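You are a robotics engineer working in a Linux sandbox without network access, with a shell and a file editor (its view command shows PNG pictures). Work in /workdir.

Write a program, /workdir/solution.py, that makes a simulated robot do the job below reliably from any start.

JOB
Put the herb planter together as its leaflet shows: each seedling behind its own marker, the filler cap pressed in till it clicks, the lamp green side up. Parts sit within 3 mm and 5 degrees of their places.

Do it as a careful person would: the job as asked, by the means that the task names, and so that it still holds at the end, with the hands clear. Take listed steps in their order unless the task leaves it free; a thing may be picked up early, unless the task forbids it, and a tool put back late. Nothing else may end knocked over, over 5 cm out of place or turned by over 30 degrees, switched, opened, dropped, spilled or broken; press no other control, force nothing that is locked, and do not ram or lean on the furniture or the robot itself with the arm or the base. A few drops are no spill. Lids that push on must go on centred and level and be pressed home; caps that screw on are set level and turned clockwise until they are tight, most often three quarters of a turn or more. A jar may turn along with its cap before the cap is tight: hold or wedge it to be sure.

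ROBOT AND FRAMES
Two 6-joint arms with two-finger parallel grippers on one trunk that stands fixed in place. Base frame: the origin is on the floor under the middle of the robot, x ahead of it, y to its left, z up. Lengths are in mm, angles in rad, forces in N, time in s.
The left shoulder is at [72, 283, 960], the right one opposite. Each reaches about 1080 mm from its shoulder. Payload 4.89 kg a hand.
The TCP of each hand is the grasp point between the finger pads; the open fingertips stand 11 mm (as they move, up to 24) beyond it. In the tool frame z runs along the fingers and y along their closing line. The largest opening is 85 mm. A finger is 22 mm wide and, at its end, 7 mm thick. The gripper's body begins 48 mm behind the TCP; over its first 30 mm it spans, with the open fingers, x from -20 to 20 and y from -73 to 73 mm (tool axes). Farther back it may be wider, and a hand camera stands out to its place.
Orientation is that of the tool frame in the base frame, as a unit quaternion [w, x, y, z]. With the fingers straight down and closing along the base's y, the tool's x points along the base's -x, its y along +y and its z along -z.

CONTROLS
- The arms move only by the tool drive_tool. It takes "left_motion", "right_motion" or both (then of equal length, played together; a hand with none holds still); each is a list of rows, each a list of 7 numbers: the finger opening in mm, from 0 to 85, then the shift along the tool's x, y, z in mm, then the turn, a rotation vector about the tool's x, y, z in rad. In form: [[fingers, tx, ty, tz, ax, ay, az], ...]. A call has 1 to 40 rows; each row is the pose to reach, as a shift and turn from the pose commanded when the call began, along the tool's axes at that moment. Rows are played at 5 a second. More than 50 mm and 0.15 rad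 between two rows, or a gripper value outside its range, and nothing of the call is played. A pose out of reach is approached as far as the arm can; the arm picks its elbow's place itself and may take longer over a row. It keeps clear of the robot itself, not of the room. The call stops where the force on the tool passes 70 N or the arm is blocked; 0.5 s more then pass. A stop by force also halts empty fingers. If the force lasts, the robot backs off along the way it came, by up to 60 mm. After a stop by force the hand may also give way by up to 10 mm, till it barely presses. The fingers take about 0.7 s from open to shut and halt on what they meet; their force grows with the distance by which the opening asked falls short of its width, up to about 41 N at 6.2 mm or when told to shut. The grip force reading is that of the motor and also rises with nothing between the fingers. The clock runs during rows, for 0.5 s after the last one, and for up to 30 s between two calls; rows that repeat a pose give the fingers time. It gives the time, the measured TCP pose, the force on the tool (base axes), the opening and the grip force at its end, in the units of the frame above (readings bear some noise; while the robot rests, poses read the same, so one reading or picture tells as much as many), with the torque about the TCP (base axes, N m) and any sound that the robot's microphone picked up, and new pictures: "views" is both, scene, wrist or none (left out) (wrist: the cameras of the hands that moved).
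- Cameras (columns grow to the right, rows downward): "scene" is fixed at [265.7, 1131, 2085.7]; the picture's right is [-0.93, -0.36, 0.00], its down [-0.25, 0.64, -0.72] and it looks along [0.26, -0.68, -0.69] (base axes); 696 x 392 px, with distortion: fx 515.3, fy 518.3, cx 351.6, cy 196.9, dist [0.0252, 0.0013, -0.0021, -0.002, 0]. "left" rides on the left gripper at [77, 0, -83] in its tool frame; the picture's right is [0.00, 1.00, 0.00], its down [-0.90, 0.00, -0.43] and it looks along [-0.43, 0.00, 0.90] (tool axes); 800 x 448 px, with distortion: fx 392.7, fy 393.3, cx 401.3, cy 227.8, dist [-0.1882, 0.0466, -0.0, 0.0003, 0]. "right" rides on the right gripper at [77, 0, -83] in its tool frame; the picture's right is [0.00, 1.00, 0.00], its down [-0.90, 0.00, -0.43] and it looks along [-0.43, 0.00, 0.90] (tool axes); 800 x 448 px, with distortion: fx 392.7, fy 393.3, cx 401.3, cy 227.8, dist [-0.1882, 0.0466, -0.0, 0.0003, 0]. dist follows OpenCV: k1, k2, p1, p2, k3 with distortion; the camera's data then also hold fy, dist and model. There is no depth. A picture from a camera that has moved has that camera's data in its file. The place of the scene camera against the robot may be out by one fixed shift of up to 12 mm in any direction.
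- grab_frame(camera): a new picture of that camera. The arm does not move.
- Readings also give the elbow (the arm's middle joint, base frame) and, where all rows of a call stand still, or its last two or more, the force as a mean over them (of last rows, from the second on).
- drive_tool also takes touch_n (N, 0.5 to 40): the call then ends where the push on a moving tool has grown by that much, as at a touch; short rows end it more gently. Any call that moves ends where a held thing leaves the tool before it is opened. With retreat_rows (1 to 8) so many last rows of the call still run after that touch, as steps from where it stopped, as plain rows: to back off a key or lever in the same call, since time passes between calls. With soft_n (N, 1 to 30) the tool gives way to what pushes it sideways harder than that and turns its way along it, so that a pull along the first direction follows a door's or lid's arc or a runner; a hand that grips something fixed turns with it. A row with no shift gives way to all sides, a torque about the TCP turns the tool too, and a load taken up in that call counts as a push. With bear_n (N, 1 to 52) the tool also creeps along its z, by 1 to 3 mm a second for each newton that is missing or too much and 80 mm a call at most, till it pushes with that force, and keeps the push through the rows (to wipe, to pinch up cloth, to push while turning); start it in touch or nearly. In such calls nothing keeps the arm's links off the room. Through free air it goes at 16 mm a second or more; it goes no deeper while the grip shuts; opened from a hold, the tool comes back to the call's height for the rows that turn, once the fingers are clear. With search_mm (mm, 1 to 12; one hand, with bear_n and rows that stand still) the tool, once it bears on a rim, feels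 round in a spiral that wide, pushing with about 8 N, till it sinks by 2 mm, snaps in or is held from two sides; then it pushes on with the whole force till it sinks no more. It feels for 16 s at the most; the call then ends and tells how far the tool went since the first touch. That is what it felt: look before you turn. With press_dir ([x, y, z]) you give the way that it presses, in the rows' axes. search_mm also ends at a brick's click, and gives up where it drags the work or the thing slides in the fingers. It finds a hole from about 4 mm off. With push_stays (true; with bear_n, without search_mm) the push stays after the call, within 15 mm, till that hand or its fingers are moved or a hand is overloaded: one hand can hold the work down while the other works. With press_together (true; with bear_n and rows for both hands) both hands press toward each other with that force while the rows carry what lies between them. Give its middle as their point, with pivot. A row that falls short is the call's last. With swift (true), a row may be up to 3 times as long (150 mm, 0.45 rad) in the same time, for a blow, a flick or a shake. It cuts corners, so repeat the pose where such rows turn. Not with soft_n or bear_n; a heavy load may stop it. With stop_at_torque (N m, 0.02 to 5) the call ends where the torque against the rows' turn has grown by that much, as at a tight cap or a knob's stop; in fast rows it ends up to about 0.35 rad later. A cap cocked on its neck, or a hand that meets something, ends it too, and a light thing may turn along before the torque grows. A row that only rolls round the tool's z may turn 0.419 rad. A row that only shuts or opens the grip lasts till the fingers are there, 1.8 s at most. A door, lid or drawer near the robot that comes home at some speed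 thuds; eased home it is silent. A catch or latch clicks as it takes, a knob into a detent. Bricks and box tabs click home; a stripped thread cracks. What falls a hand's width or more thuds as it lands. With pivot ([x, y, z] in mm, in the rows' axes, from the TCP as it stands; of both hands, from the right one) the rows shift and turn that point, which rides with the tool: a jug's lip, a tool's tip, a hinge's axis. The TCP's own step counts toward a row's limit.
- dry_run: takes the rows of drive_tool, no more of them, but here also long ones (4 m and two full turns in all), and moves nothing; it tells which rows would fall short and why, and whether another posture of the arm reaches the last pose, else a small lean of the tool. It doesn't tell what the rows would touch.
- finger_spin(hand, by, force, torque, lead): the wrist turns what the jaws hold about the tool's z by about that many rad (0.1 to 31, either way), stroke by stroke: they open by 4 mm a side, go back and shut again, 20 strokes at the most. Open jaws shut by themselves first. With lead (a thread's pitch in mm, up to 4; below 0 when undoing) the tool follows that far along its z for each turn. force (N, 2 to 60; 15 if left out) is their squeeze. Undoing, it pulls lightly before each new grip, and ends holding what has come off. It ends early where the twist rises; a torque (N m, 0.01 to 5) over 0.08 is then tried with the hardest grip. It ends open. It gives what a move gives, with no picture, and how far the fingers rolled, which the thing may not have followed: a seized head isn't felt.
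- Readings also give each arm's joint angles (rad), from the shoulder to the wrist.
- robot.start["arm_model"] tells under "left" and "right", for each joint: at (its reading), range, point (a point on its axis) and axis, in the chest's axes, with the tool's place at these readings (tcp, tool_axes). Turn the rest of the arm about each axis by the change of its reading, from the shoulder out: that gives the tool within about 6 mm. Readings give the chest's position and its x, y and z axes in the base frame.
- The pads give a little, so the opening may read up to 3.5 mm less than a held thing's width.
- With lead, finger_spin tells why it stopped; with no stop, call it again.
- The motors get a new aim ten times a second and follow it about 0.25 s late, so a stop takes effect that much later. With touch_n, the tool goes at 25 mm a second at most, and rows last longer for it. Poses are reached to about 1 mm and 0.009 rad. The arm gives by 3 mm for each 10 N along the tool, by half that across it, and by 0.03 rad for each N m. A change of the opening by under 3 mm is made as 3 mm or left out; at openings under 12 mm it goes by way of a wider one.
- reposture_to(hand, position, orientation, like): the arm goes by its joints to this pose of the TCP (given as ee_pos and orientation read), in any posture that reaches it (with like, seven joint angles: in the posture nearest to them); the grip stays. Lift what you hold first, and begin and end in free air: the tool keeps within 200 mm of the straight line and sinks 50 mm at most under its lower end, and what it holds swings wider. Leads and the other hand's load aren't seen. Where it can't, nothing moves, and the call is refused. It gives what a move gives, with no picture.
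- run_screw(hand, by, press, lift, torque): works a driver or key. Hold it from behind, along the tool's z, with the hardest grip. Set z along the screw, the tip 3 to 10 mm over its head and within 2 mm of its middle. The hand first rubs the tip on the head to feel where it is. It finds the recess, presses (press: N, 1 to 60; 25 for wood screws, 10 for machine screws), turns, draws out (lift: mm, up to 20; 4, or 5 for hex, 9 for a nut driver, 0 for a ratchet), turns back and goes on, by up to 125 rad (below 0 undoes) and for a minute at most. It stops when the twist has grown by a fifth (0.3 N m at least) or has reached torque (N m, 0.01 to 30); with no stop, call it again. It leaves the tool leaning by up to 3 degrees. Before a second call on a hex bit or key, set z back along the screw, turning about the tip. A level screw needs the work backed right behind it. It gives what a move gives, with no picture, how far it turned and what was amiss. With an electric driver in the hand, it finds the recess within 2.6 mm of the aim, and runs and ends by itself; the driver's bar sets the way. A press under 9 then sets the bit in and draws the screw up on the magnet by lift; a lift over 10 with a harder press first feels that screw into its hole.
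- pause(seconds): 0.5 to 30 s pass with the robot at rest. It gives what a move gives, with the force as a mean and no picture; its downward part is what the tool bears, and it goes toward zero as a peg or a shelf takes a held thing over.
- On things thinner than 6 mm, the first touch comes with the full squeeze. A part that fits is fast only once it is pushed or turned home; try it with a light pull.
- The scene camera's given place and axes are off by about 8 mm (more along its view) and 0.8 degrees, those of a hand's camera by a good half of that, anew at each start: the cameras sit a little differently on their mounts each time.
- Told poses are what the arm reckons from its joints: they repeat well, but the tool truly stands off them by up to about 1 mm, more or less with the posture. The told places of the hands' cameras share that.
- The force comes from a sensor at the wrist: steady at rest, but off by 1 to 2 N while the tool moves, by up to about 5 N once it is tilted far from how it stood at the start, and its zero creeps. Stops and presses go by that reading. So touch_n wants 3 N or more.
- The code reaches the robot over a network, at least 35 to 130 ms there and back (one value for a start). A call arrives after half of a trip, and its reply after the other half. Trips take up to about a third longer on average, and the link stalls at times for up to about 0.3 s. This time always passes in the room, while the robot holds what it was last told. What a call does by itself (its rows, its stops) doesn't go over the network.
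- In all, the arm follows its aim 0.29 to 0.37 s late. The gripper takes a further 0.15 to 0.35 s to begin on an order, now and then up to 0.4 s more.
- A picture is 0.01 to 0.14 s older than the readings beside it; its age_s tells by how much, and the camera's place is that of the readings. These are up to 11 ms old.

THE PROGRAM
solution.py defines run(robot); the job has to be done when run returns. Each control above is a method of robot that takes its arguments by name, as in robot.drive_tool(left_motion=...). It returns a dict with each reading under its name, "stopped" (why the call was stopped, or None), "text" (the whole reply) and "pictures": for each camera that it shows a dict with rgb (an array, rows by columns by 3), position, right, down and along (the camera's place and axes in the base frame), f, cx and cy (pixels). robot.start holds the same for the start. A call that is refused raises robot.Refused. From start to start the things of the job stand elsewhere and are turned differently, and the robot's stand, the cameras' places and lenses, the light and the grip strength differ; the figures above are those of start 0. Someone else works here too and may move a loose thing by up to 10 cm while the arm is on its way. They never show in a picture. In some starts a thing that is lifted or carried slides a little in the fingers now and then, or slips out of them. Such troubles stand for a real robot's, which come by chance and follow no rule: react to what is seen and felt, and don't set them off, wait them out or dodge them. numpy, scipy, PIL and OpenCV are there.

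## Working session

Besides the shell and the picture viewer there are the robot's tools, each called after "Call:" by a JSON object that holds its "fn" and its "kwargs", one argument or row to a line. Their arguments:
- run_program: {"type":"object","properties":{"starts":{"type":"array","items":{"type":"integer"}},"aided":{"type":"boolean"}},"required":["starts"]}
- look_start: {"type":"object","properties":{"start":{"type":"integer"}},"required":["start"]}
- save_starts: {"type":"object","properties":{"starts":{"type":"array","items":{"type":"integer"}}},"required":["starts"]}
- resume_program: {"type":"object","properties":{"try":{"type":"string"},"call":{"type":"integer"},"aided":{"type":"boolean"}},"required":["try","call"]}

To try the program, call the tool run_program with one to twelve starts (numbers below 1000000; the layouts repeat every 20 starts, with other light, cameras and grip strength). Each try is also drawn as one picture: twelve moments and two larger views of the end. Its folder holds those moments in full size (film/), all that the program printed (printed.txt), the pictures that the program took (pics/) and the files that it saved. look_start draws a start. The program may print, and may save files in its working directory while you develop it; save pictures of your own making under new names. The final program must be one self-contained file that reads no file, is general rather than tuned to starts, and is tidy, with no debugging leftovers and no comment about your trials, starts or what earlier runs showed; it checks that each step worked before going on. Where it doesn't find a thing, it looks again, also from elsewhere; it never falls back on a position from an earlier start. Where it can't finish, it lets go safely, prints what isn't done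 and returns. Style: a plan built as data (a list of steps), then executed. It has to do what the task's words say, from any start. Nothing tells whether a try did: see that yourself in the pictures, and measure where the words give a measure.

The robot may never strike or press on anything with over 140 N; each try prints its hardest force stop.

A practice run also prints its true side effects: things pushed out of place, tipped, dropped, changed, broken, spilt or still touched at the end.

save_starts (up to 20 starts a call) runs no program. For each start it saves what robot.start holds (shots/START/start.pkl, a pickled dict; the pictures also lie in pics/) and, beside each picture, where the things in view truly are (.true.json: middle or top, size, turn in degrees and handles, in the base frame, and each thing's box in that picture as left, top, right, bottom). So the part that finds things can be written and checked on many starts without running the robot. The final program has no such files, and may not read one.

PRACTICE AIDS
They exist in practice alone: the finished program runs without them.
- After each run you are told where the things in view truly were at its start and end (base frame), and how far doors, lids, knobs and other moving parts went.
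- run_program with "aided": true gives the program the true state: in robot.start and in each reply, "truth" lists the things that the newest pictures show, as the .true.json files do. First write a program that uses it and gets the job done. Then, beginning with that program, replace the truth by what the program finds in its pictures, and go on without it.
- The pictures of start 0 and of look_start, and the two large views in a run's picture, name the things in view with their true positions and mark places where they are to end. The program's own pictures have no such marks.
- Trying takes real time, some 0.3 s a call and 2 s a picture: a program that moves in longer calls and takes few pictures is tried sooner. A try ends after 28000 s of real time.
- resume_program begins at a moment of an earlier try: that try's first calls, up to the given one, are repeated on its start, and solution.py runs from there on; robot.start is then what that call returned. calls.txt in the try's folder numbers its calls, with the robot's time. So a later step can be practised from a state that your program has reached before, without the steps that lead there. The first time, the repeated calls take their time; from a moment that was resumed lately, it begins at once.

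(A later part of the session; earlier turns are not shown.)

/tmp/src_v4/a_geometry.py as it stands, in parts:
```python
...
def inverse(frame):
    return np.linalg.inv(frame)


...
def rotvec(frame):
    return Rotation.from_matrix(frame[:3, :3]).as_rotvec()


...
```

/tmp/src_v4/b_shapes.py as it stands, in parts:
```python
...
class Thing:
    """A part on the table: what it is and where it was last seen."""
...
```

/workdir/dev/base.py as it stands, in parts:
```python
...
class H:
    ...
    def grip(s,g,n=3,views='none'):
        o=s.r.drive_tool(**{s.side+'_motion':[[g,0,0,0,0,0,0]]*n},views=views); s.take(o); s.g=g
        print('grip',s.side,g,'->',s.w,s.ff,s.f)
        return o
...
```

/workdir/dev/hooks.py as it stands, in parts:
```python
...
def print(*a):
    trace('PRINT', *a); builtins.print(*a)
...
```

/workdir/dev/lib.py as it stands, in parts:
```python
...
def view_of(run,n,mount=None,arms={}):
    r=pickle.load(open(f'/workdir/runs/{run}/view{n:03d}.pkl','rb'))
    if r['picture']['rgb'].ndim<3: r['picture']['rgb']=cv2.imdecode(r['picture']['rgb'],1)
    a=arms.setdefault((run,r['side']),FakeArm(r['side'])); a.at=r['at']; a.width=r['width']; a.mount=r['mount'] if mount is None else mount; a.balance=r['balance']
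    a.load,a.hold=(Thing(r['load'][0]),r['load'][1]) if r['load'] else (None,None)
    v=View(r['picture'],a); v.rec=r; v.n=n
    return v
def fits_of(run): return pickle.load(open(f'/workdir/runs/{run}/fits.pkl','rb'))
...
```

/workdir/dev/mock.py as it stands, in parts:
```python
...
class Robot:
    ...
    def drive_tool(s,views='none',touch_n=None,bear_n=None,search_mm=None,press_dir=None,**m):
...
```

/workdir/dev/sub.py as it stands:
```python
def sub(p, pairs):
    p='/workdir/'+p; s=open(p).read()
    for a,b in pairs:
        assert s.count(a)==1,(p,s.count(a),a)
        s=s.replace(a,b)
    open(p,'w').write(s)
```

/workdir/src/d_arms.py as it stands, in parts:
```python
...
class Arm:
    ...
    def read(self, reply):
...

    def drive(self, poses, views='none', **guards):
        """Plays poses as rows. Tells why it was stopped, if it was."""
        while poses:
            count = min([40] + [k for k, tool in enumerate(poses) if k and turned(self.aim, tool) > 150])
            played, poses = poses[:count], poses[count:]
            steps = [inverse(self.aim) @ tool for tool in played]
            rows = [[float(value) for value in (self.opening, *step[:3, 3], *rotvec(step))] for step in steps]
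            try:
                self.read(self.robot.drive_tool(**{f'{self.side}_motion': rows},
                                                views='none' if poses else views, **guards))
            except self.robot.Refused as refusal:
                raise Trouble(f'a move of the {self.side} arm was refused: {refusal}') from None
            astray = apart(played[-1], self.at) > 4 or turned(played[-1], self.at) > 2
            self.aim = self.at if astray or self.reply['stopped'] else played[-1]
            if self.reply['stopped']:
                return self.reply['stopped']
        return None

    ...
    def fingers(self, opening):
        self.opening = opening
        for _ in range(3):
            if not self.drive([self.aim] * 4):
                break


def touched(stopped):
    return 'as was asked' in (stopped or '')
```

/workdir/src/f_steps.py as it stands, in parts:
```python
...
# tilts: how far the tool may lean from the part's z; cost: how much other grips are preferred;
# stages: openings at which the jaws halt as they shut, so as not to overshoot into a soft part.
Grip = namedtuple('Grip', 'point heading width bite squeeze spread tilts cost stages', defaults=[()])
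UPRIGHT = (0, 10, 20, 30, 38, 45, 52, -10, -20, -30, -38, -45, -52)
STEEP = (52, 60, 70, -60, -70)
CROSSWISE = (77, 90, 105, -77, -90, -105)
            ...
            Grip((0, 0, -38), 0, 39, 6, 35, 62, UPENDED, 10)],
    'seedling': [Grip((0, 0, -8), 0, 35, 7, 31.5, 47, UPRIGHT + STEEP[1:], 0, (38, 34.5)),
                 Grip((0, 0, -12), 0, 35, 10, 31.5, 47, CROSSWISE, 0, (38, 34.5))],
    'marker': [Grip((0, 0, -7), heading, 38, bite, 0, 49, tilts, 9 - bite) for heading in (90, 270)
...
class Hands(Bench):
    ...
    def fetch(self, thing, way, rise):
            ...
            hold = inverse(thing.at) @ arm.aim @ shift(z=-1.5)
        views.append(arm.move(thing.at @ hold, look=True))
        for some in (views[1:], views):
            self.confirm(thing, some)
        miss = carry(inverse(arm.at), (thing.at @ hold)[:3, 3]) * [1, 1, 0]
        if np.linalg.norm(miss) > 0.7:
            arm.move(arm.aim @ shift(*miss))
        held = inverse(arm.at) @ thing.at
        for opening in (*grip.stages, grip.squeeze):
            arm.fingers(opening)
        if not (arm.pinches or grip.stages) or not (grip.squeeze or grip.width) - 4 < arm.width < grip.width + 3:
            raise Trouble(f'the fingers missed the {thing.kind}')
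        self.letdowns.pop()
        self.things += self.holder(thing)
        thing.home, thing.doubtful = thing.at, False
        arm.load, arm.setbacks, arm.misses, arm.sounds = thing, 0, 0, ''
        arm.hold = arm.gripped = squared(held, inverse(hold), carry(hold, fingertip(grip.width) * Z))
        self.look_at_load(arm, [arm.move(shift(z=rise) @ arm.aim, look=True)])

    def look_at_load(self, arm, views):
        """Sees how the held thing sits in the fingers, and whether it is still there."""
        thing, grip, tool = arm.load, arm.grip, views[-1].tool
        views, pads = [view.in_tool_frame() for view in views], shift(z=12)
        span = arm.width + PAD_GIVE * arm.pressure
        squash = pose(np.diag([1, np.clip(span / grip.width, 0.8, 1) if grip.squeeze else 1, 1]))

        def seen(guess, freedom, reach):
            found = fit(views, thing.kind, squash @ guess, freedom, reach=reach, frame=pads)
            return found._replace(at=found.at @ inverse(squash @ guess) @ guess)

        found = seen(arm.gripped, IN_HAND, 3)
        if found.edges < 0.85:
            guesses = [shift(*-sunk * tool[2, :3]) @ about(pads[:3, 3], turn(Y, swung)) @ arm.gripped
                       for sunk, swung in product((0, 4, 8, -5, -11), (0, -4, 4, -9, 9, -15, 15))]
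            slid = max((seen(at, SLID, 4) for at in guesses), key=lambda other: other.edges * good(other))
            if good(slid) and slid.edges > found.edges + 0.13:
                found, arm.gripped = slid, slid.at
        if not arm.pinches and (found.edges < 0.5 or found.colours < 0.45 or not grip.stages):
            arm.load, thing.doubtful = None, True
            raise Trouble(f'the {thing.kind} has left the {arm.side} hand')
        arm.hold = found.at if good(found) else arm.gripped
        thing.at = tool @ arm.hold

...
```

```bash
cd /workdir; cp -r src /tmp/src_v5; PYTHONPATH=dev python3 - <<'E'
from sub import sub
sub('src/d_arms.py',[
('''    def drive(self, poses, views='none', **guards):
        """Plays poses as rows. Tells why it was stopped, if it was."""''','''    def drive(self, poses, views='none', first_opening=None, **guards):
        """Plays poses as rows. Tells why it was stopped, if it was."""'''),
('''            try:
                self.read(self.robot.drive_tool(''','''            rows[0][0] = first_opening or rows[0][0]
            try:
                self.read(self.robot.drive_tool('''),
('''

def touched(stopped):''','''
    def pinch(self, opening):
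        """Shuts on a soft part. The jaws halt a little short and would make up for that with a jerk,
        so once they are there, no more is asked of them than they have done."""
        self.opening = opening + 0.7
        self.drive([self.aim] * 2, first_opening=opening)
        self.fingers(self.width)


def touched(stopped):'''),
])
sub('src/f_steps.py',[
('''# stages: openings at which the jaws halt as they shut, so as not to overshoot into a soft part.
Grip = namedtuple('Grip', 'point heading width bite squeeze spread tilts cost stages', defaults=[()])''',
'''# soft: the part bears only a few newtons.
Grip = namedtuple('Grip', 'point heading width bite squeeze spread tilts cost soft', defaults=[False])'''),
("7, 31.5, 47, UPRIGHT + STEEP[1:], 0, (38, 34.5))","7, 31, 47, UPRIGHT + STEEP[1:], 0, soft=True)"),
("10, 31.5, 47, CROSSWISE, 0, (38, 34.5))","10, 31, 47, CROSSWISE, 0, soft=True)"),
('''        for opening in (*grip.stages, grip.squeeze):
            arm.fingers(opening)
        if not (arm.pinches or grip.stages)''','''        (arm.pinch if grip.soft else arm.fingers)(grip.squeeze)
        if not (arm.pinches or grip.soft)'''),
("or not grip.stages)","or not grip.soft)"),
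])
E
grep -n stages src/*.py dev/mock.py; grep -A22 'FETCH deck' runs/030_start201/trace.txt | cut -c1-170; python3 dev/sf.py 030_start201 109 110
```

```text
  50.0  203 FETCH deck [ 790.68 -205.24  781.4 ] right cost 8.5 ((0, -34.4, -4), 0, 51, 4.5) tilt 0 slack 172 roll -4
  50.1  207 view 30 right [ 790.7 -239.7  864.2] call 48
  50.2  207   fit#105 deck [30] [ 790.44 -205.03  781.19] d [-0.24  0.21 -0.21] [-0.   -0.04  0.02] e0.96 c0.86 n144 
  50.2  212   call 50 right {'touch_n': 5} [790.9, -239.4, 793.8] F [-0.6, 0.3, 0.5] w 62.0 62.4 0.1 
  50.2  213   call 51 right {} [790.8, -239.4, 794.0] F [-0.6, 0.4, 0.7] w 62.0 62.4 0.2 
  50.2  213 view 31 right [ 790.8 -239.4  794. ] call 51
  50.3  213   fit#106 deck [31] [ 790.25 -205.06  781.02] d [-0.18 -0.03 -0.17] [-0.   -0.05  0.01] e0.97 c0.97 n84 
  50.3  213   fit#107 deck [30, 31] [ 790.38 -205.04  781.07] d [0.13 0.02 0.05] [-0.01 -0.08 -0.01] e0.97 c0.91 n228 
  50.4  216   call 52 right {} [790.8, -239.4, 794.1] F [-1.7, 0.1, 3.4] w 0.0 50.9 41.3 
  50.4  217 view 32 right [ 790.6 -239.5  849.7] call 53
  50.4  217   fit#108 deck [32] [ 0.36 34.88 13.05] d [-0.1   0.48  0.14] [0.05 0.05 0.26] e0.92 c0.97 n79 HAND
  50.6  224 view 33 right [833.9  25.9 934.6] call 54
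  50.6  224   fit#109 trough [33] [790.82  49.43 825.71] d [ 0.29 -0.58  0.04] [-0.    0.   -0.03] e0.46 c0.96 n47 
  50.7  226 view 34 right [755.9  50.  918.7] call 55
  50.7  227 view 35 right [755.3  48.8 904.5] call 56
  50.8  227   fit#110 deck [34, 35] [ 0.26 35.03 13.26] d [-0.2   0.63  0.35] [-0.15 -0.    0.25] e0.75 c0.75 n156 HAND
  52.1  233   call 58 right {'touch_n': 5} [755.5, 49.9, 858.6] F [-0.3, -0.3, -1.2] w 0.0 50.9 40.9 
  52.1  239   call 62 right {'touch_n': 5} [755.3, 49.5, 849.0] F [0.1, 0.5, 0.3] w 0.0 50.9 41.0 
  52.1  241   call 63 right {'touch_n': 5} [755.4, 49.4, 849.1] F [0.5, 0.6, -1.1] w 0.0 50.9 40.9 {'stopped': 'TOUCH'}
  52.1  241 LOWERED deck left 0.1 early 0.0 side [-0.09 -0.25] tool [-0. -0. -1.] roll -115
  52.1  243   call 64 right {} [755.4, 49.4, 849.0] F [-0.5, 0.2, 0.7] w 62.0 62.1 0.0 
  52.1  244 view 36 right [755.6  49.6 918.9] call 65
  52.2  244   fit#146 deck [36] [790.43  49.62 836.19] d [-0.08 -0.39  0.52] [-0.18 -0.07 -0.25] e0.97 c0.91 n145 
```

View /workdir/v/sf.png

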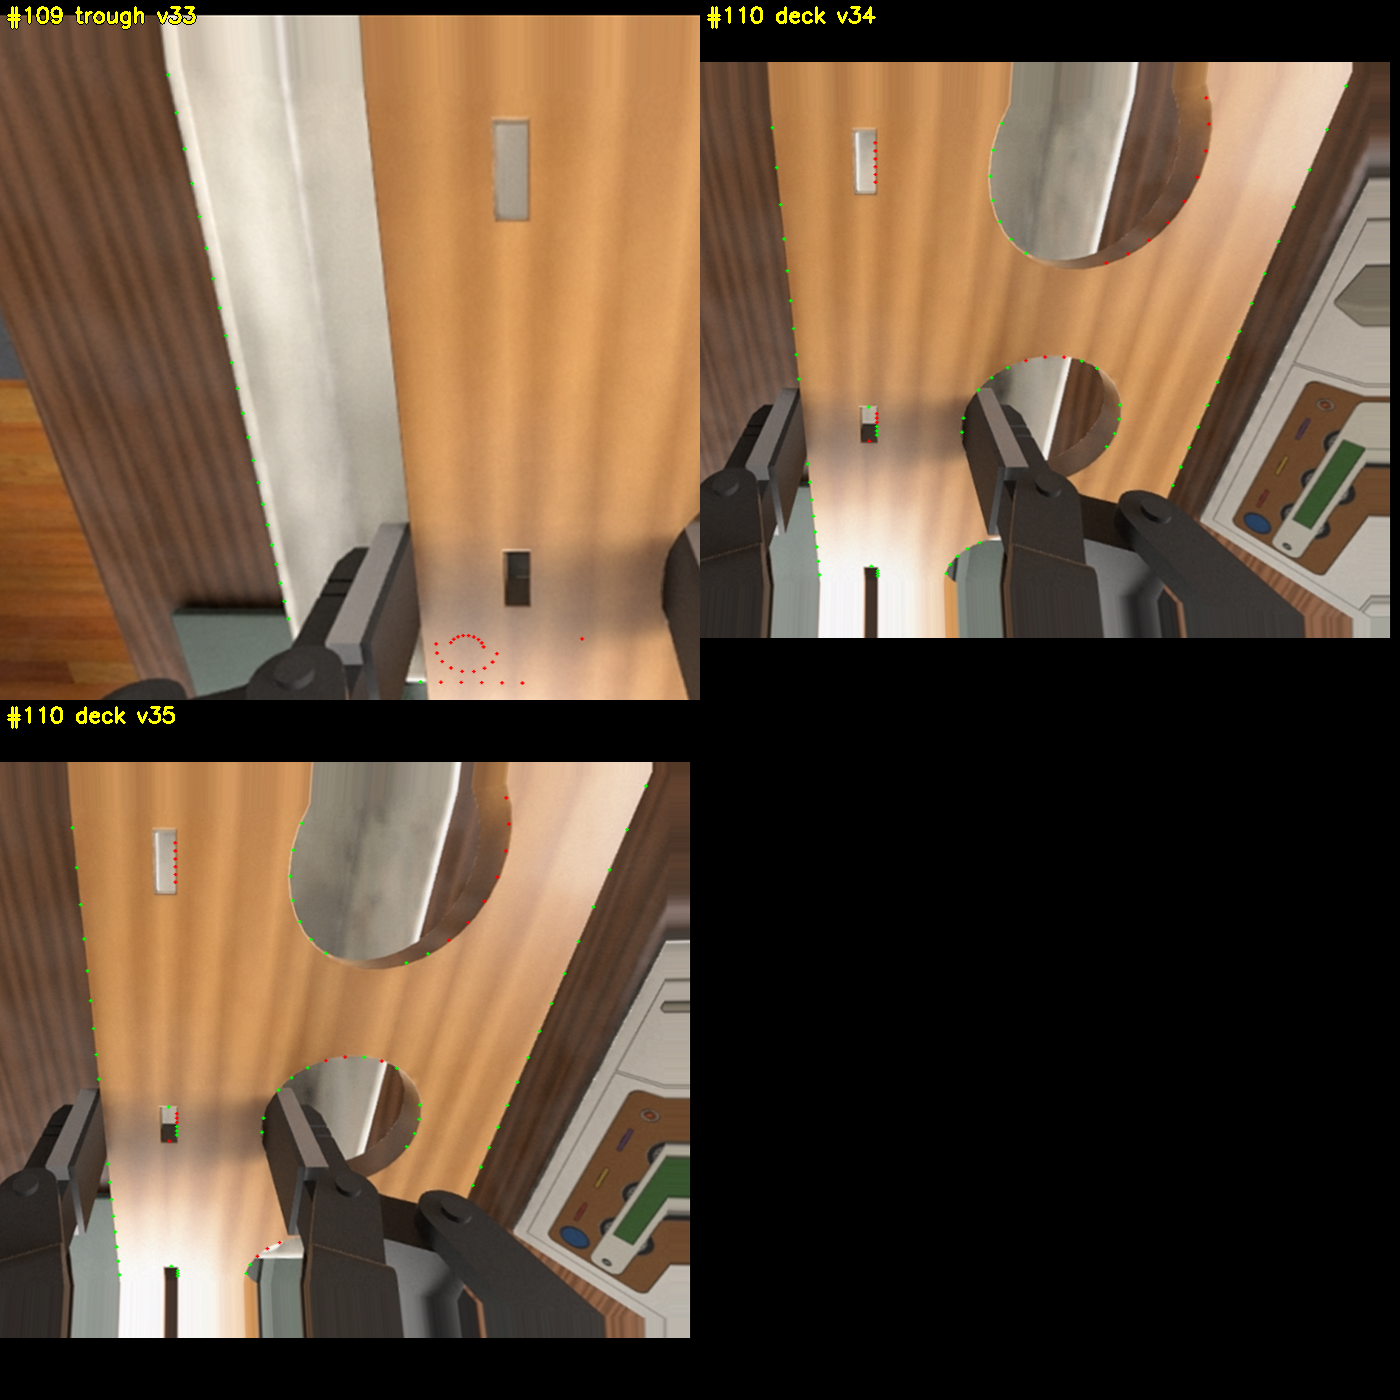

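```bash
cd /workdir; grep -A32 'FETCH lamp' runs/030_start201/trace.txt | cut -c1-170 | tail -26; grep -l -E 'LOSE (trough|deck)' runs/*/trace.txt | wc -l; for r in runs/0[12]*/trace.txt runs/030*/trace.txt; do awk -v r=$r '/STATE.*float/{s=1} s&&/LOSE (trough|deck)/{print r,$0}' $r; done | head; awk '/STATE.*float/{exit} {print}' runs/030_start216/trace.txt | grep -E 'CAL|post|view|searched' | cut -c1-150 | tail -70
```

```text
  92.5  800   fit#781 lamp [121, 122] [ 790.87 -317.05  788.05] d [-0.06  0.   -0.25] [-0.    0.02 -0.  ] e0.96 c0.99 n329 
  92.5  802   call 315 right {} [793.5, -317.3, 796.1] F [-0.4, -0.8, 0.1] w 0.0 36.0 41.5 
  92.5  803 view 123 right [ 793.3 -317.2  829.6] call 316
  92.6  803   fit#782 lamp [123] [1.27 0.29 7.57] d [-0.01  0.29 -0.7 ] [ 0.04 -0.03 -0.24] e0.95 c0.98 n124 HAND
  92.7  811 view 124 right [ 821.3   -3.9 1059.2] call 317
  92.8  813 view 125 right [ 692.2   47.8 1058.5] call 318
  92.9  813   fit#783 deck [124, 125] [790.76  49.46 836.41] d [ 0.41 -0.21 -0.19] [-0.04 -0.04 -0.04] e0.48 c0.55 n183 
  93.0  816 view 126 right [ 802.1   47.1 1042.8] call 319
  93.1  817 view 127 right [ 801.7   46.7 1029.2] call 320
  93.1  817   fit#784 lamp [126, 127] [1.25 0.31 7.45] d [-0.03  0.31 -0.82] [ 0.14  0.02 -0.23] e0.89 c0.99 n248 HAND
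  93.2  819   call 322 right {'touch_n': 5} [802.9, 47.1, 1017.4] F [0.2, -0.1, -0.5] w 0.0 36.0 41.4 
  93.2  825   call 326 right {'touch_n': 5} [802.3, 46.9, 1007.7] F [-0.3, -0.2, -0.2] w 0.0 36.0 41.6 
  93.2  826   call 327 right {'touch_n': 5} [802.5, 47.0, 1000.9] F [0.5, -0.2, -0.5] w 0.0 36.0 41.9 
  93.2  828   call 328 right {'touch_n': 5} [802.5, 47.2, 996.1] F [0.1, -0.5, 1.7] w 0.0 36.0 41.3 {'stopped': 'TOUCH'}
  93.2  828 LOWERED lamp left 1.4 early 0.0 side [0.53 0.06] tool [ 0.    0.17 -0.99] roll -112
  93.2  830   call 329 right {} [802.5, 47.2, 996.1] F [0.1, -0.4, 0.8] w 50.0 50.4 0.0 
  93.2  832 view 128 right [ 801.7   35.2 1064.5] call 330
  93.3  832   fit#785 lamp [128] [803.01  49.48 987.65] d [ 0.7  -0.12  0.05] [ 0.34 -0.24 -0.01] e0.95 c0.98 n193 
  93.3  832 STATE 330 last look at the planter
  93.4  838   OFF call 331 right aim [ 500. -500. 1100.] off [-1.5  1.4 -0.5] [-0.11 -0.34 -0.34]
  93.5  844   OFF call 332 left aim [ 664.82  155.01 1032.13] off [-1.02 -0.81  1.67] [-0.04 -0.34 -0.05]
  93.5  844 view 129 left [ 663.8  154.2 1033.8] call 332
  93.6  847 view 130 left [ 587.3   50.2 1032.1] call 333
  93.7  851 view 131 left [ 664.6  -56.  1032.3] call 334
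  94.0  851   fit#786 deck [129, 130, 131] [789.57  49.72 834.36] d [-0.79  0.06 -2.24] [-0.02  0.02 -0.  ] e0.72 c0.90 n458 
  94.1  851   fit#787 float [129, 130, 131] [758.18 170.   861.45] d [0.09 0.13 1.11] [ 0.05 -0.13  0.  ] e0.83 c0.96 n60 
4
runs/022_start100/trace.txt   50.8  222 LOSE deck [790.75  -0.84 891.11]
runs/022_start100/trace.txt   50.9  222 LOSE trough [790.27  -0.83 824.86]
runs/029_start216/trace.txt   55.3  319 LOSE trough [791.3   48.01 825.59]
runs/029_start216/trace.txt   70.6  400 LOSE trough [798.36  54.79 826.44]
runs/029_start216/trace.txt   85.3  481 LOSE trough [803.13  42.06 825.74]
runs/029_start216/trace.txt  100.2  562 LOSE trough [803.46  41.99 825.73]
runs/029_start216/trace.txt  116.3  644 LOSE trough [803.24  42.   825.84]
runs/029_start216/trace.txt  133.4  727 LOSE trough [803.61  41.93 825.65]
runs/029_start216/trace.txt  150.9  810 LOSE trough [803.23  41.78 825.8 ]
runs/029_start216/trace.txt  167.8  892 LOSE trough [803.28  41.98 825.66]
   0.1    8 view 0 right [ 610.1 -459.9 1004.9] call 3
   0.2   11 view 1 right [ 609.2 -239.8 1004.7] call 4
   0.3   14 view 2 right [ 609.3  -20.  1004.2] call 5
   4.4   23 view 3 right [ 708.6   20.3 1005. ] call 6
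   4.5   30 view 4 right [ 802.3 -209.5 1005.1] call 7
   4.6   38 view 5 right [ 761.5 -452.4 1005.2] call 8
   4.9   38 CAL right [ 790.07 -207.89  780.19] mount [ 0.54 -3.81  0.89] [ 0.48  0.28 -0.  ]
   5.0   50 view 6 left [ 609.4  459.9 1004.8] call 11
   5.1   53 view 7 left [ 609.6  240.1 1005.1] call 12
   5.2   56 view 8 left [ 610.    19.9 1004.8] call 13
   8.8   66 view 9 left [ 792.9  232.8 1002.3] call 14
   8.9   73 view 10 left [747.1  71.1 999.4] call 15
   9.0   81 view 11 left [ 679.3 -101.3 1001.7] call 16
   9.4   81 CAL left [789.91  49.74 824.46] mount [-2.18  4.58  1.97] [0.08 0.66 0.06]
  36.8   81   searched cup 2 0
  46.5   81   searched cup 2 3
  46.6  119 view 12 left [ 941.   488.5 1001. ] call 17
  46.7  125 view 13 left [879.4 385.1 999.3] call 18
  46.8  131 view 14 left [ 918.5  280.  1001.5] call 19
  59.9  131   fit#88 post [0, 1, 2, 3, 4, 5] [733.08 102.48 763.27] d [-0.92  3.74 -1.56] [ 0.21 -0.    0.09] e0.67 c0.70 n324 
  60.2  131   fit#90 post [0, 1, 2, 3, 4, 5] [733.26 -88.14 762.53] d [-0.74  3.12 -2.3 ] [ 0.22 -0.   -0.  ] e0.63 c0.70 n342 
  60.6  131   searched post 2 2
  74.2  131   searched post 2 0
  74.4  168 view 15 right [ 668.2 -510.  1003. ] call 21
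  74.5  171 view 16 right [ 667.8 -289.8 1003.4] call 22
  74.6  174 view 17 right [ 668.3  -69.5 1002.7] call 23
  74.7  179 view 18 right [ 830.8 -150.  1003.1] call 24
  74.7  182 view 19 right [ 829.9 -368.4 1003. ] call 25
  74.8  185 view 20 right [ 830.2 -589.4 1003.8] call 26
  75.0  193 view 21 left [ 668.3  509.6 1003.7] call 28
  75.1  196 view 22 left [ 667.8  290.4 1003.3] call 29
  75.2  199 view 23 left [ 668.6   69.5 1003.2] call 30
  75.3  204 view 24 left [ 830.7  149.5 1003. ] call 31
  75.4  207 view 25 left [ 829.8  369.4 1003.6] call 32
  75.5  210 view 26 left [ 830.4  589.  1002.9] call 33
  76.7  210   fit#102 post [15, 16, 17, 20] [ 664.5  -372.88  957.92] d [-0.5  -1.62  1.09] [0.16 0.16 0.  ] e0.77 c0.70 n257 
  76.8  210   fit#103 post [16, 17] [605.37 -95.81 956.85] d [0.37 2.45 0.02] [0.26 0.51 0.  ] e0.61 c0.70 n141 
  76.8  210   fit#104 post [15, 16, 17] [ 608.34 -193.54  956.59] d [ 3.34  0.72 -0.24] [-0.04  3.13  0.  ] e0.56 c0.70 n188 
```

```bash
cd /workdir; cat dev/lib.py dev/sf.py dev/refit.py; awk '/STATE.*float/{exit} {print}' runs/030_start216/trace.txt | grep -E 'deck|trough' | cut -c1-170; grep -h CAL runs/029*/trace.txt runs/030*/trace.txt runs/022*/trace.txt | cut -c12-; grep -h -B1 CAL runs/029*/trace.txt | grep fit | cut -c12-
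```

```text
import glob, pickle, time, sys
_src=''.join(open(f).read() for f in sorted(glob.glob('/workdir/src/*.py')))
exec(compile(_src,'src','exec'),globals())
STARTS=(0,4,5,7,8,10,11,12,14,17,18,19)
class FakeArm:
    def __init__(s,side):
        s.side=side; s.width=85; s.camera_offset=np.zeros(3); s.mount=np.eye(4); s.balance=np.ones(3,np.float32); s.load=None
def load(s):
    L=pickle.load(open(f'/workdir/runs/006_start{s}/log.pkl','rb'))
    arms={k:FakeArm(k) for k in ('left','right')}
    views=[]
    offs={'left':[],'right':[]}
    for o in L:
        side=list(o['pictures'])[0]; a=arms[side]; a.width=o[side+'_grip_width']; a.at=shift(*o[side+'_ee_pos'])
        v=View(o['pictures'][side],a); views.append(v)
    truth={}
    for o in L:
        for t in o['truth']: truth[(t['name'],tuple(t['centre']))]=t
    return arms,views,list(truth.values())
NAMES={'planter trough':'trough','water-level float':'float','planter deck':'deck','net cup':'cup','lamp post':'post','grow lamp':'lamp','filler cap':'cap'}
def true_pose(t):
    k=NAMES.get(t['name'],t['name'])
    if k not in SHAPES: return k,None
    top=t['foot_top_z'][1]
    if 'seedling' in k: top=t['foot_top_z'][0]+68
    return k,shift(t['centre'][0],t['centre'][1],top)@turn(Z,t['yaw'])
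def draw(view,items,img=None,scale=1):
    im=(view.rgb[:,:,::-1].copy() if img is None else img)
    if scale!=1 and img is None: im=cv2.resize(im,None,fx=scale,fy=scale,interpolation=cv2.INTER_CUBIC)
    for shape,at,col in items:
        p=placed_edges(view,shape,at)[0]; it=Thing.__new__(Thing); it.shape=shape; it.at=at
        p=p[view.shows(p,[it])]
        for u in (view.project(p)+0.5)*scale-0.5: cv2.circle(im,(int(round(u[0]*16)),int(round(u[1]*16))),12,col,-1,cv2.LINE_AA,4)
    return im
np.set_printoptions(precision=2,suppress=True,linewidth=200)
def view_of(run,n,mount=None,arms={}):
    r=pickle.load(open(f'/workdir/runs/{run}/view{n:03d}.pkl','rb'))
    if r['picture']['rgb'].ndim<3: r['picture']['rgb']=cv2.imdecode(r['picture']['rgb'],1)
    a=arms.setdefault((run,r['side']),FakeArm(r['side'])); a.at=r['at']; a.width=r['width']; a.mount=r['mount'] if mount is None else mount; a.balance=r['balance']
    a.load,a.hold=(Thing(r['load'][0]),r['load'][1]) if r['load'] else (None,None)
    v=View(r['picture'],a); v.rec=r; v.n=n
    return v
def fits_of(run): return pickle.load(open(f'/workdir/runs/{run}/fits.pkl','rb'))
def label(im,t):
    cv2.putText(im,str(t),(6,22),0,0.7,(0,0,0),4); cv2.putText(im,str(t),(6,22),0,0.7,(0,255,255),2); return im
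def sheet(ims,cols,path):
    while len(ims)%cols: ims.append(np.zeros_like(ims[0]))
    cv2.imwrite('/workdir/v/'+path,np.vstack([np.hstack(ims[i:i+cols]) for i in range(0,len(ims),cols)]))
from lib import *
# fit overlays: run fit#[:view,view] ...   (crops around the part)
def overlay(run,f,n,tag,S=400):
    v=view_of(run,n,f['mount']); sh=SHAPES[f['kind']]
    if f['at'][2,3]<300 and abs(f['at'][0,3])<300: v=v.in_tool_frame()
    u=np.clip(v.project(carry(f['at'],sh.skin)),0,[WIDE,HIGH]); c=(u.min(0)+u.max(0))/2; half=max((u.max(0)-u.min(0)).max()/2+10,40); sc=S/2/half
    M=np.array([[sc,0,S/2-sc*c[0]],[0,sc,S/2-sc*c[1]]])
    im=cv2.warpAffine(v.rgb[:,:,::-1],M,(S,S),flags=cv2.INTER_CUBIC)
    p,nr,tg,w,cl=find_edges(v,sh,f['at'],[Thing(f['kind'],f['at'])]+[Thing(*t) for t in f['things']],2.0)
    miss=dot(v.project(p)-tg,nr)*min(1,apart(v.eye,f['at'])/200)
    for q,m,c_ in zip(v.project(p)@M[:,:2].T+M[:,2],miss,cl):
        cv2.circle(im,(int(q[0]*16),int(q[1]*16)),18,(0,255,0) if abs(m)<0.9 and c_>0.25 else (0,0,255),-1,cv2.LINE_AA,4)
    return label(im,f"{tag} {f['kind']} v{n}")
if __name__=='__main__':
    run=sys.argv[1]; F=fits_of(run); jobs=[]
    for a in sys.argv[2:]:
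        k=int(a.split(':')[0]); f=F[k]
        jobs+=[(f,n,f'#{k}') for n in ([int(x) for x in a.split(':')[1].split(',')] if ':' in a else f['views'][-2:])]
    S=400 if len(jobs)>4 else 700
    ims=[overlay(run,*j,S) for j in jobs]
    sheet(ims,min(len(ims),4 if len(ims)>6 else 3 if len(ims)>4 else 2),'sf.png')
from lib import *
import re
# refit.py 'regex of trace lines' runs...: repeats those fits with the current source
pat=sys.argv[1]; D=[]
for run in sys.argv[2:]:
    F=fits_of(run)
    for l in open(f'../runs/{run}/trace.txt'):
        m=re.search(r'fit#(\d+)',l)
        if not m or not re.search(pat,l): continue
        f=F[int(m[1])]; vs=[view_of(run,n,f['mount']) for n in f['views']]
        if 'HAND' in l: vs=[v.in_tool_frame() for v in vs]
        r=fit(vs,f['kind'],f['guess'],f['freedom'],[Thing(*t) for t in f['things']],f['reach'],f['frame'])
        d=np.r_[r.at[:3,3]-f['guess'][:3,3],np.degrees(rotvec(r.at@inverse(f['guess']))),r.edges]; D.append(d)
        print(run[4:],m[0],f['kind'],r.at[:3,3],d,'n%d'%r.count)
print('mean',np.mean(D,axis=0))
   3.9   14   fit#0 deck [0, 1, 2] [ 798.21 -208.92  780.39] d [-1.79  0.08  0.39] [-0.02 -0.17 -0.23] e0.96 c0.96 n612 
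   4.3   14   fit#6 deck [0, 1, 2] [ 868.78 -214.3   780.39] d [-1.22  1.7   0.39] [-0.05 -0.07  3.97] e0.58 c0.79 n558 
   4.8   38   fit#8 deck [0, 1, 2, 3, 4, 5] [ 790.08 -207.88  780.21] d [-8.14  1.04 -0.18] [-0.11  0.21  0.03] e0.92 c0.97 n1240 
   4.9   38   fit#9 deck [0, 1, 2, 3, 4, 5] [ 790.07 -207.89  780.19] d [-0.01 -0.   -0.02] [-0.  0. -0.] e0.92 c0.97 n1240 
   8.4   56   fit#10 trough [6, 7, 8] [780.68  50.49 824.99] d [ 1.68  0.49 -0.21] [-0.04  0.06 -0.03] e0.95 c0.99 n279 
   9.3   81   fit#18 trough [6, 7, 8, 9, 10, 11] [789.9   49.73 824.47] d [ 9.23 -0.76 -0.51] [-0.03  0.04 -0.  ] e0.93 c0.99 n610 
   9.4   81   fit#19 trough [6, 7, 8, 9, 10, 11] [789.91  49.74 824.46] d [ 0.01  0.01 -0.02] [0.   0.01 0.01] e0.93 c0.99 n610 
 CAL right [ 790.65 -205.27  781.33] mount [0.3  4.5  0.77] [-0.15 -0.33 -0.09]
 CAL left [789.7   49.55 824.41] mount [-4.87 -3.65  2.23] [-0.38 -0.19 -0.3 ]
 CAL right [ 790.1  -204.72  780.54] mount [1.74 2.45 0.95] [-0.07 -0.11  0.08]
 CAL left [790.77  49.25 825.42] mount [ 0.4   1.46 -5.66] [ 0.28 -0.16  0.24]
 CAL right [ 803.91 -304.95  780.3 ] mount [-4.27  2.8   2.46] [-0.22 -0.48  0.03]
 CAL left [790.55 -49.93 825.69] mount [ -2.31   4.8  -10.42] [ 0.08 -0.1   0.3 ]
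 CAL right [ 790.18 -155.42  779.76] mount [ 1.13  3.52 -5.33] [ 0.23 -0.4   0.08]
 CAL left [789.53  99.07 824.04] mount [-1.89  2.11 -7.38] [ 0.37  0.12 -0.1 ]
 CAL right [ 789.98 -204.12  780.03] mount [2.68 1.38 1.68] [-0.04  0.12 -0.6 ]
 CAL left [789.68  49.99 824.5 ] mount [-1.87  0.02 -3.86] [ 0.49 -0.05  0.24]
 CAL right [ 789.98 -207.73  780.58] mount [ 0.28 -3.96  0.63] [ 0.42  0.33 -0.  ]
 CAL left [789.83  49.78 824.37] mount [-2.23  4.29  2.06] [0.05 0.68 0.06]
 CAL right [ 790.68 -205.24  781.4 ] mount [0.24 4.56 0.75] [-0.15 -0.32 -0.09]
 CAL left [789.75  49.53 824.56] mount [-5.08 -3.39  2.08] [-0.39 -0.16 -0.26]
 CAL right [ 790.07 -207.89  780.19] mount [ 0.54 -3.81  0.89] [ 0.48  0.28 -0.  ]
 CAL left [789.91  49.74 824.46] mount [-2.18  4.58  1.97] [0.08 0.66 0.06]
 CAL right [ 789.9  -256.3   779.55] mount [0.3  1.8  1.36] [ 0.23 -0.07 -0.22]
 CAL left [789.15  -0.92 823.97] mount [-1.93  2.94 -0.15] [-0.04 -0.1  -0.29]
 CAL right [ 790.54 -206.32  780.19] mount [ 1.4  -3.47 -0.37] [0.43 0.28 0.45]
 CAL left [790.46  49.79 824.65] mount [ 1.81  3.53 -7.83] [0.33 0.02 0.08]
 CAL right [ 790.47 -204.63  779.21] mount [ 7.35 -2.78 -4.88] [-0.15  0.22  0.01]
 CAL left [789.97  50.87 824.32] mount [2.97 1.27 1.09] [ 0.04 -0.03  0.39]
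 CAL right [ 789.78 -204.31  780.28] mount [ 7.01  3.13 -4.07] [ 0.12  0.25 -0.38]
 CAL left [789.92  50.59 825.05] mount [-1.   -3.99 -2.77] [ 0.09 -0.09 -0.33]
   fit#9 deck [0, 1, 2, 3, 4, 5] [ 790.65 -205.27  781.33] d [ 0.01 -0.   -0.01] [-0.  0. -0.] e0.94 c0.97 n1207 
   fit#19 trough [6, 7, 8, 9, 10, 11] [789.7   49.55 824.41] d [-0.  0.  0.] [ 0.   -0.01  0.  ] e0.91 c0.99 n628 
   fit#9 deck [0, 1, 2, 3, 4, 5] [ 790.1  -204.72  780.54] d [ 0.    0.   -0.01] [-0.  0.  0.] e0.95 c0.97 n1225 
   fit#19 trough [6, 7, 8, 9, 10, 11] [790.77  49.25 825.42] d [ 0.01 -0.    0.01] [-0.  0. -0.] e0.93 c0.99 n615 
   fit#9 deck [0, 1, 2, 3, 4, 5] [ 803.91 -304.95  780.3 ] d [ 0.   -0.01 -0.01] [-0.  0.  0.] e0.92 c0.97 n1244 
   fit#19 trough [6, 7, 8, 9, 10, 11] [790.55 -49.93 825.69] d [ 0.01 -0.01  0.01] [0.01 0.   0.  ] e0.91 c0.97 n574 
   fit#9 deck [0, 1, 2, 3, 4, 5] [ 790.18 -155.42  779.76] d [ 0.01  0.01 -0.  ] [-0.    0.01 -0.  ] e0.92 c0.94 n1248 
   fit#19 trough [6, 7, 8, 9, 10, 11] [789.53  99.07 824.04] d [ 0.01 -0.   -0.  ] [0.   0.01 0.  ] e0.92 c0.97 n630 
   fit#9 deck [0, 1, 2, 3, 4, 5] [ 789.98 -204.12  780.03] d [ 0.  0. -0.] [-0.  0.  0.] e0.95 c0.97 n1228 
   fit#19 trough [6, 7, 8, 9, 10, 11] [789.68  49.99 824.5 ] d [-0.   -0.01 -0.01] [ 0.    0.01 -0.  ] e0.93 c0.99 n619 
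   fit#9 deck [0, 1, 2, 3, 4, 5] [ 789.98 -207.73  780.58] d [-0.01 -0.01  0.  ] [ 0. -0.  0.] e0.92 c0.96 n1240 
   fit#19 trough [6, 7, 8, 9, 10, 11] [789.83  49.78 824.37] d [ 0.    0.   -0.02] [0. 0. 0.] e0.93 c0.99 n611 
```

```bash
cd /workdir/dev; python3 - <<'E'
from lib import *
F=fits_of('030_start216')
for k,f in enumerate(F[:102]):
    if f['kind']=='post' and f['at'][2,3]>900:
        vs=[view_of('030_start216',n,f['mount']) for n in f['views']]
        r=fit(vs,f['kind'],f['guess'],f['freedom'],[Thing(*t) for t in f['things']],f['reach'],f['frame'])
        print(k,f['views'],r.at[:3,3],'e%.2f n%d'%(r.edges,r.count))
        if abs(r.at[1,3]+372)<6:
            for v in vs:
                q=fit([v],'post',r.at,(0.01,0.01,0.01,3,3,0.3),[Thing(*t) for t in f['things']],4); print('    ',v.n,q.at[:3,3]-r.at[:3,3],'e%.2f n%d'%(q.edges,q.count))
f=F[9]; vs=[view_of('030_start216',n,f['mount']) for n in f['views']]
for v in vs:
    q=fit([v],'deck',f['at'],(0.3,0.3,0.3,3,3,3),(),3); print(v.n,q.at[:3,3]-f['at'][:3,3],np.degrees(rotvec(q.at@inverse(f['at']))),'e%.2f n%d'%(q.edges,q.count),v.rec['picture']['age_s'])
print([t for t in vs[-1].rec['truth'] if t['name'] in('planter deck','lamp post')])
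E
```

```text
47 [0, 1, 2, 3, 4, 5] [ 734.4  -372.93  957.19] e0.50 n481
     0 [ 0.24  0.13 -0.04] e0.89 n75
     1 [-1.21  0.22 -0.02] e0.69 n77
     2 [-1.44  0.14 -0.  ] e0.78 n47
     3 [-0.8  -3.85  0.13] e0.64 n93
     4 [ 0.09  0.02 -0.01] e0.53 n95
     5 [1.12 1.32 0.04] e0.55 n94
48 [0, 1, 2, 3, 4, 5] [ 665.94 -371.84  956.83] e0.46 n390
     0 [-0.1  -0.24 -0.03] e0.77 n93
     1 [ 1.14 -1.77  0.  ] e0.48 n94
     2 [-1.02 -0.82  0.  ] e0.38 n12
     3 [-1.1  -0.13  0.  ] e0.83 n26
     4 [-0.64 -0.37  0.  ] e0.87 n67
     5 [0.21 1.89 0.05] e0.76 n94
49 [0, 1, 2, 3, 4, 5] [ 825.08 -372.18  956.85] e0.25 n408
     0 [1.76 0.43 0.  ] e0.18 n90
     1 [-1.03 -4.37 -0.  ] e0.79 n34
     2 [ 1.02 -1.06  0.04] e0.31 n73
     3 [ 0.43  0.58 -0.  ] e0.49 n73
     4 [-0.75 -1.51  0.01] e0.25 n74
     5 [0.02 0.35 0.01] e0.13 n73
50 [0, 1, 2, 3, 4, 5] [ 733.76 -330.44  957.09] e0.35 n501
51 [0, 1, 2, 4, 5] [ 796.03 -458.45  956.5 ] e0.30 n378
52 [0, 1, 2, 3, 4, 5] [ 666.88 -398.96  956.18] e0.27 n376
53 [0, 1, 2, 3, 4, 5] [ 741.92 -443.09  956.09] e0.31 n459
54 [0, 1, 2, 3, 4, 5] [ 726.9  -105.55  956.53] e0.29 n482
55 [6, 7, 8, 10] [994.09 272.6  957.3 ] e0.45 n115
56 [6, 7, 10] [1026.66  289.75  956.82] e0.37 n146
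57 [6, 7, 10] [645.56 451.68 957.45] e0.36 n194
58 [6, 7, 8, 10] [825.52 403.32 957.82] e0.40 n208
59 [6, 7, 8, 10] [880.38 431.18 957.02] e0.30 n189
60 [6, 7, 8, 9, 10, 11] [647.68 228.9  955.82] e0.24 n454
61 [6, 7, 8, 10] [748.69 465.77 957.58] e0.26 n198
62 [6, 7, 8, 10, 11] [645.84 354.28 957.45] e0.29 n248
0 [ 0.05  0.24 -0.38] [0.14 0.11 0.06] e0.89 n217 0.025
1 [-0.52 -0.17  0.71] [0.05 0.17 0.05] e0.97 n206 0.015
2 [-0.05  0.14  0.06] [ 0.15 -0.01 -0.02] e0.96 n212 0.028
3 [-0.5   0.79  1.06] [ 0.07 -0.18  0.01] e0.88 n216 0.029
4 [0.08 0.19 1.  ] [0.03 0.16 0.06] e0.98 n176 0.027
5 [ 0.52  1.37 -1.17] [-0.09  0.19  0.06] e0.89 n213 0.044
[{'name': 'planter deck', 'centre': [790.0, -205.0, 772.0], 'size': [300.0, 120.0, 16.0], 'yaw': 0.0, 'tilt': 0, 'foot_top_z': [764.0, 780.0]}, {'name': 'lamp post', 'centre': [665.0, -370.0, 857.0], 'size': [14.0, 14.0, 199.0], 'yaw': -90.0, 'tilt': 0, 'foot_top_z': [758.0, 957.0]}, {'name': 'lamp post', 'centre': [735.0, -370.0, 857.0], 'size': [14.0, 14.0, 199.0], 'yaw': -90.0, 'tilt': 0, 'foot_top_z': [758.0, 957.0]}]
```

```bash
cd /workdir; for r in 030_start201 029_start209 029_start213 030_start216; do grep -A4 'LOWERED.*seedling' runs/$r/trace.txt | grep 'fit#' | cut -c12-150; done; grep -E 'SLIDE|LOWERED|PRINT|HUNT|TRUTH' runs/030_start216/trace.txt | cut -c1-170 | sed -n 1,48p; n=$(grep -A4 'LOWERED.*seedling' runs/030_start201/trace.txt | grep -o 'fit#[0-9]*' | cut -c5- | tr '\n' ' '); python3 dev/sf.py 030_start201 $n
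```

```text
   fit#565 sage seedling [63] [799.56 121.49 861.22] d [-2.14  0.66 -0.64] [-0.01  0.04  0.  ] e0.85 c0.52 n38 
   fit#615 dill seedling [72] [799.55  50.37 862.52] d [-1.49  1.31  0.64] [-0.48  0.17 -0.  ] e0.88 c0.57 n38 
   fit#694 mint seedling [79] [798.76 -23.13 862.48] d [-2.02 -0.33  0.38] [ 0.08 -0.11 -0.  ] e0.68 c0.67 n38 
   fit#496 sage seedling [54] [800.17 172.5  861.54] d [-1.02  0.99  0.11] [-0.01  0.04  0.  ] e0.82 c0.41 n36 
   fit#617 dill seedling [64] [800.12 101.12 861.87] d [-0.68  1.49  0.5 ] [-0.33  0.48  0.  ] e0.87 c0.70 n38 
   fit#660 mint seedling [71] [799.52  29.09 861.59] d [-1.56  1.5   0.11] [0.02 0.11 0.  ] e0.79 c0.52 n37 
   fit#528 sage seedling [56] [800.27 122.16 862.44] d [-0.38 -0.19  0.37] [ 0.08 -0.1  -0.  ] e0.83 c0.41 n37 
   fit#612 dill seedling [65] [800.22  51.09 862.77] d [-0.16  0.6   0.56] [-0.26  0.44  0.  ] e0.85 c0.70 n38 
   fit#725 mint seedling [72] [799.77 -19.97 862.56] d [-0.74  1.68  0.31] [0.08 0.26 0.  ] e0.82 c0.57 n38 
   fit#627 sage seedling [75] [801.49 120.17 861.43] d [-0.84  0.1  -0.56] [0.15 0.2  0.  ] e0.77 c0.41 n37 
   fit#680 dill seedling [85] [801.39  49.21 862.93] d [0.22 1.06 0.89] [-0.34  0.14  0.  ] e0.90 c0.63 n36 
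   fit#722 mint seedling [91] [799.29 -26.28 861.73] d [-1.8  -2.45 -0.51] [ 0.14 -0.13 -0.  ] e0.81 c0.70 n36 
  79.5  229 PRINT float into its tube: the float is not where it was
  79.5  232 HUNT float [ 820.82 -372.48  863.67]
  80.4  249 HUNTED float [ 819.88 -372.83  864.82] [-0. -0.  1.] []
  80.4  249   TRUTH float [821.0, -370.0, 811.0] tilt 0 yaw -90.0 mine [ 820.07 -372.74  811.82] 0
  83.9  292 LOWERED float left 1.7 early 0.0 side [-0.52 -0.06] tool [ 0.15  0.08 -0.99] roll -2
  85.2  311   SLIDE deck [-0.09 -1.21  5.1 ] [ 1.06 -0.02  0.11]
  86.9  345 LOWERED deck left -2.7 early 0.0 side [-0.62 -0.24] tool [ 0.02  0.   -1.  ] roll -115
  94.5  399 LOWERED cup left -0.4 early 3.3 side [ 0.03 -0.2 ] tool [-0.  0. -1.] roll 7
  99.8  444 LOWERED cup left -0.6 early 3.5 side [0.39 0.2 ] tool [ 0. -0. -1.] roll -28
 101.2  454 PRINT net cup for the sage: the cup is not where it was
 101.2  454 HUNT cup [1019.19  383.21  804.54]
 101.7  472 HUNTED cup [1019.13  383.21  804.61] [0. 0. 1.] []
 101.7  472   TRUTH cup [801.0, -24.0, 817.0] tilt 0 yaw -150.0 mine [1019.07  383.17  777.11] 0
 101.7  472   TRUTH cup [802.0, 49.0, 817.0] tilt 0 yaw 179.0 mine [1019.07  383.17  777.11] 0
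 101.7  472   TRUTH cup [1019.0, 383.0, 777.0] tilt 0 yaw 116.0 mine [1019.07  383.17  777.11] 0
 105.2  512 LOWERED cup left -0.5 early 8.1 side [ 0.09 -0.08] tool [ 0.24 -0.43 -0.87] roll -52
 108.8  557 LOWERED sage seedling left 0.0 early 0.0 side [0.16 0.21] tool [-0.  0. -1.] roll -3
 108.9  560 HUNT sage seedling [802.33 120.07 861.99]
 110.2  578 HUNTED sage seedling [801.66 120.3  861.31] [-0.01  0.01  1.  ] []
 110.2  578   TRUTH sage seedling [802.0, 121.0, 850.0] tilt 0 yaw -106.0 mine [801.88 120.1  827.31] 0
 112.8  619 LOWERED dill seedling left -0.3 early 0.0 side [ 0.52 -0.05] tool [ 0. -0. -1.] roll -28
 114.1  642 PRINT mint seedling: the left arm was stopped in row 4 (left hand): the held thing left the tool; the commanded pose is now the measured one
 114.6  644   SLIDE mint seedling [ 1.95 -0.52  3.33] [ 0.03 -8.85  0.  ]
 115.3  666 LOWERED mint seedling left 0.7 early 0.0 side [0.1  0.37] tool [-0.08 -0.13 -0.99] roll 78
 116.3  705 LOWERED sage marker left 0.3 early 0.0 side [-0.25  0.03] tool [ 0.01 -0.01 -1.  ] roll 13
 117.4  742 LOWERED dill marker left 0.4 early 0.0 side [ 0.23 -0.26] tool [ 0.01  0.01 -1.  ] roll 18
 119.3  769   SLIDE mint marker [-1.65 -0.26  9.18] [0.09 1.75 0.2 ]
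 119.3  769 PRINT mint marker: the mint marker has slid in the fingers
 119.8  789 LOWERED mint marker left -1.8 early 0.0 side [ 0.07 -0.51] tool [ 0.03  0.   -1.  ] roll 23
 121.7  839 LOWERED cap left -0.6 early 0.0 side [0.46 0.33] tool [-0.01  0.   -1.  ] roll 43
 125.8  906 LOWERED post left 1.1 early 0.0 side [0.49 0.21] tool [ 0.3   0.17 -0.94] roll -1
 129.8  909 PRINT right post: there is no way to grip the post
 129.8  909 HUNT post [736.61 101.98 762.61]
 134.0  939 HUNTED post [736.38 103.42 758.29] [ 0.01  1.   -0.  ] []
 134.0  939   TRUTH post [803.0, 180.0, 889.0] tilt 0 yaw -47.0 mine [735.56   3.92 758.75] 90
 134.0  939   TRUTH post [736.0, -370.0, 857.0] tilt 0 yaw -90.0 mine [735.56   3.92 758.75] 90
 142.2  939 PRINT mint seedling: there is no way to grip the mint seedling
 142.2  939 HUNT mint seedling [798.71 -26.84 860.6 ]
 146.7 1002 HUNTED mint seedling [799.65 -28.61 860.38] [-0.04  0.02  1.  ] []
 146.7 1002   TRUTH mint seedling [799.0, -26.0, 846.0] tilt 0 yaw -24.0 mine [800.99 -29.41 826.42] 3
 154.9 1002 PRINT mint seedling: there is no way to grip the mint seedling
 154.9 1002 HUNT mint seedling [799.65 -28.61 860.38]
 156.9 1035 HUNTED mint seedling [799.73 -28.73 859.9 ] [-0.05  0.06  1.  ] []
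 156.9 1035   TRUTH mint seedling [799.0, -26.0, 846.0] tilt 0 yaw -24.0 mine [801.49 -30.72 826.  ] 4
 165.7 1035 PRINT mint seedling: there is no way to grip the mint seedling
 165.7 1035 HUNT mint seedling [799.73 -28.73 859.9 ]
 167.4 1066 HUNTED mint seedling [799.65 -28.48 860.46] [-0.04  0.03  1.  ] []
 167.4 1066   TRUTH mint seedling [799.0, -26.0, 846.0] tilt 0 yaw -24.0 mine [800.98 -29.41 826.5 ] 3
```

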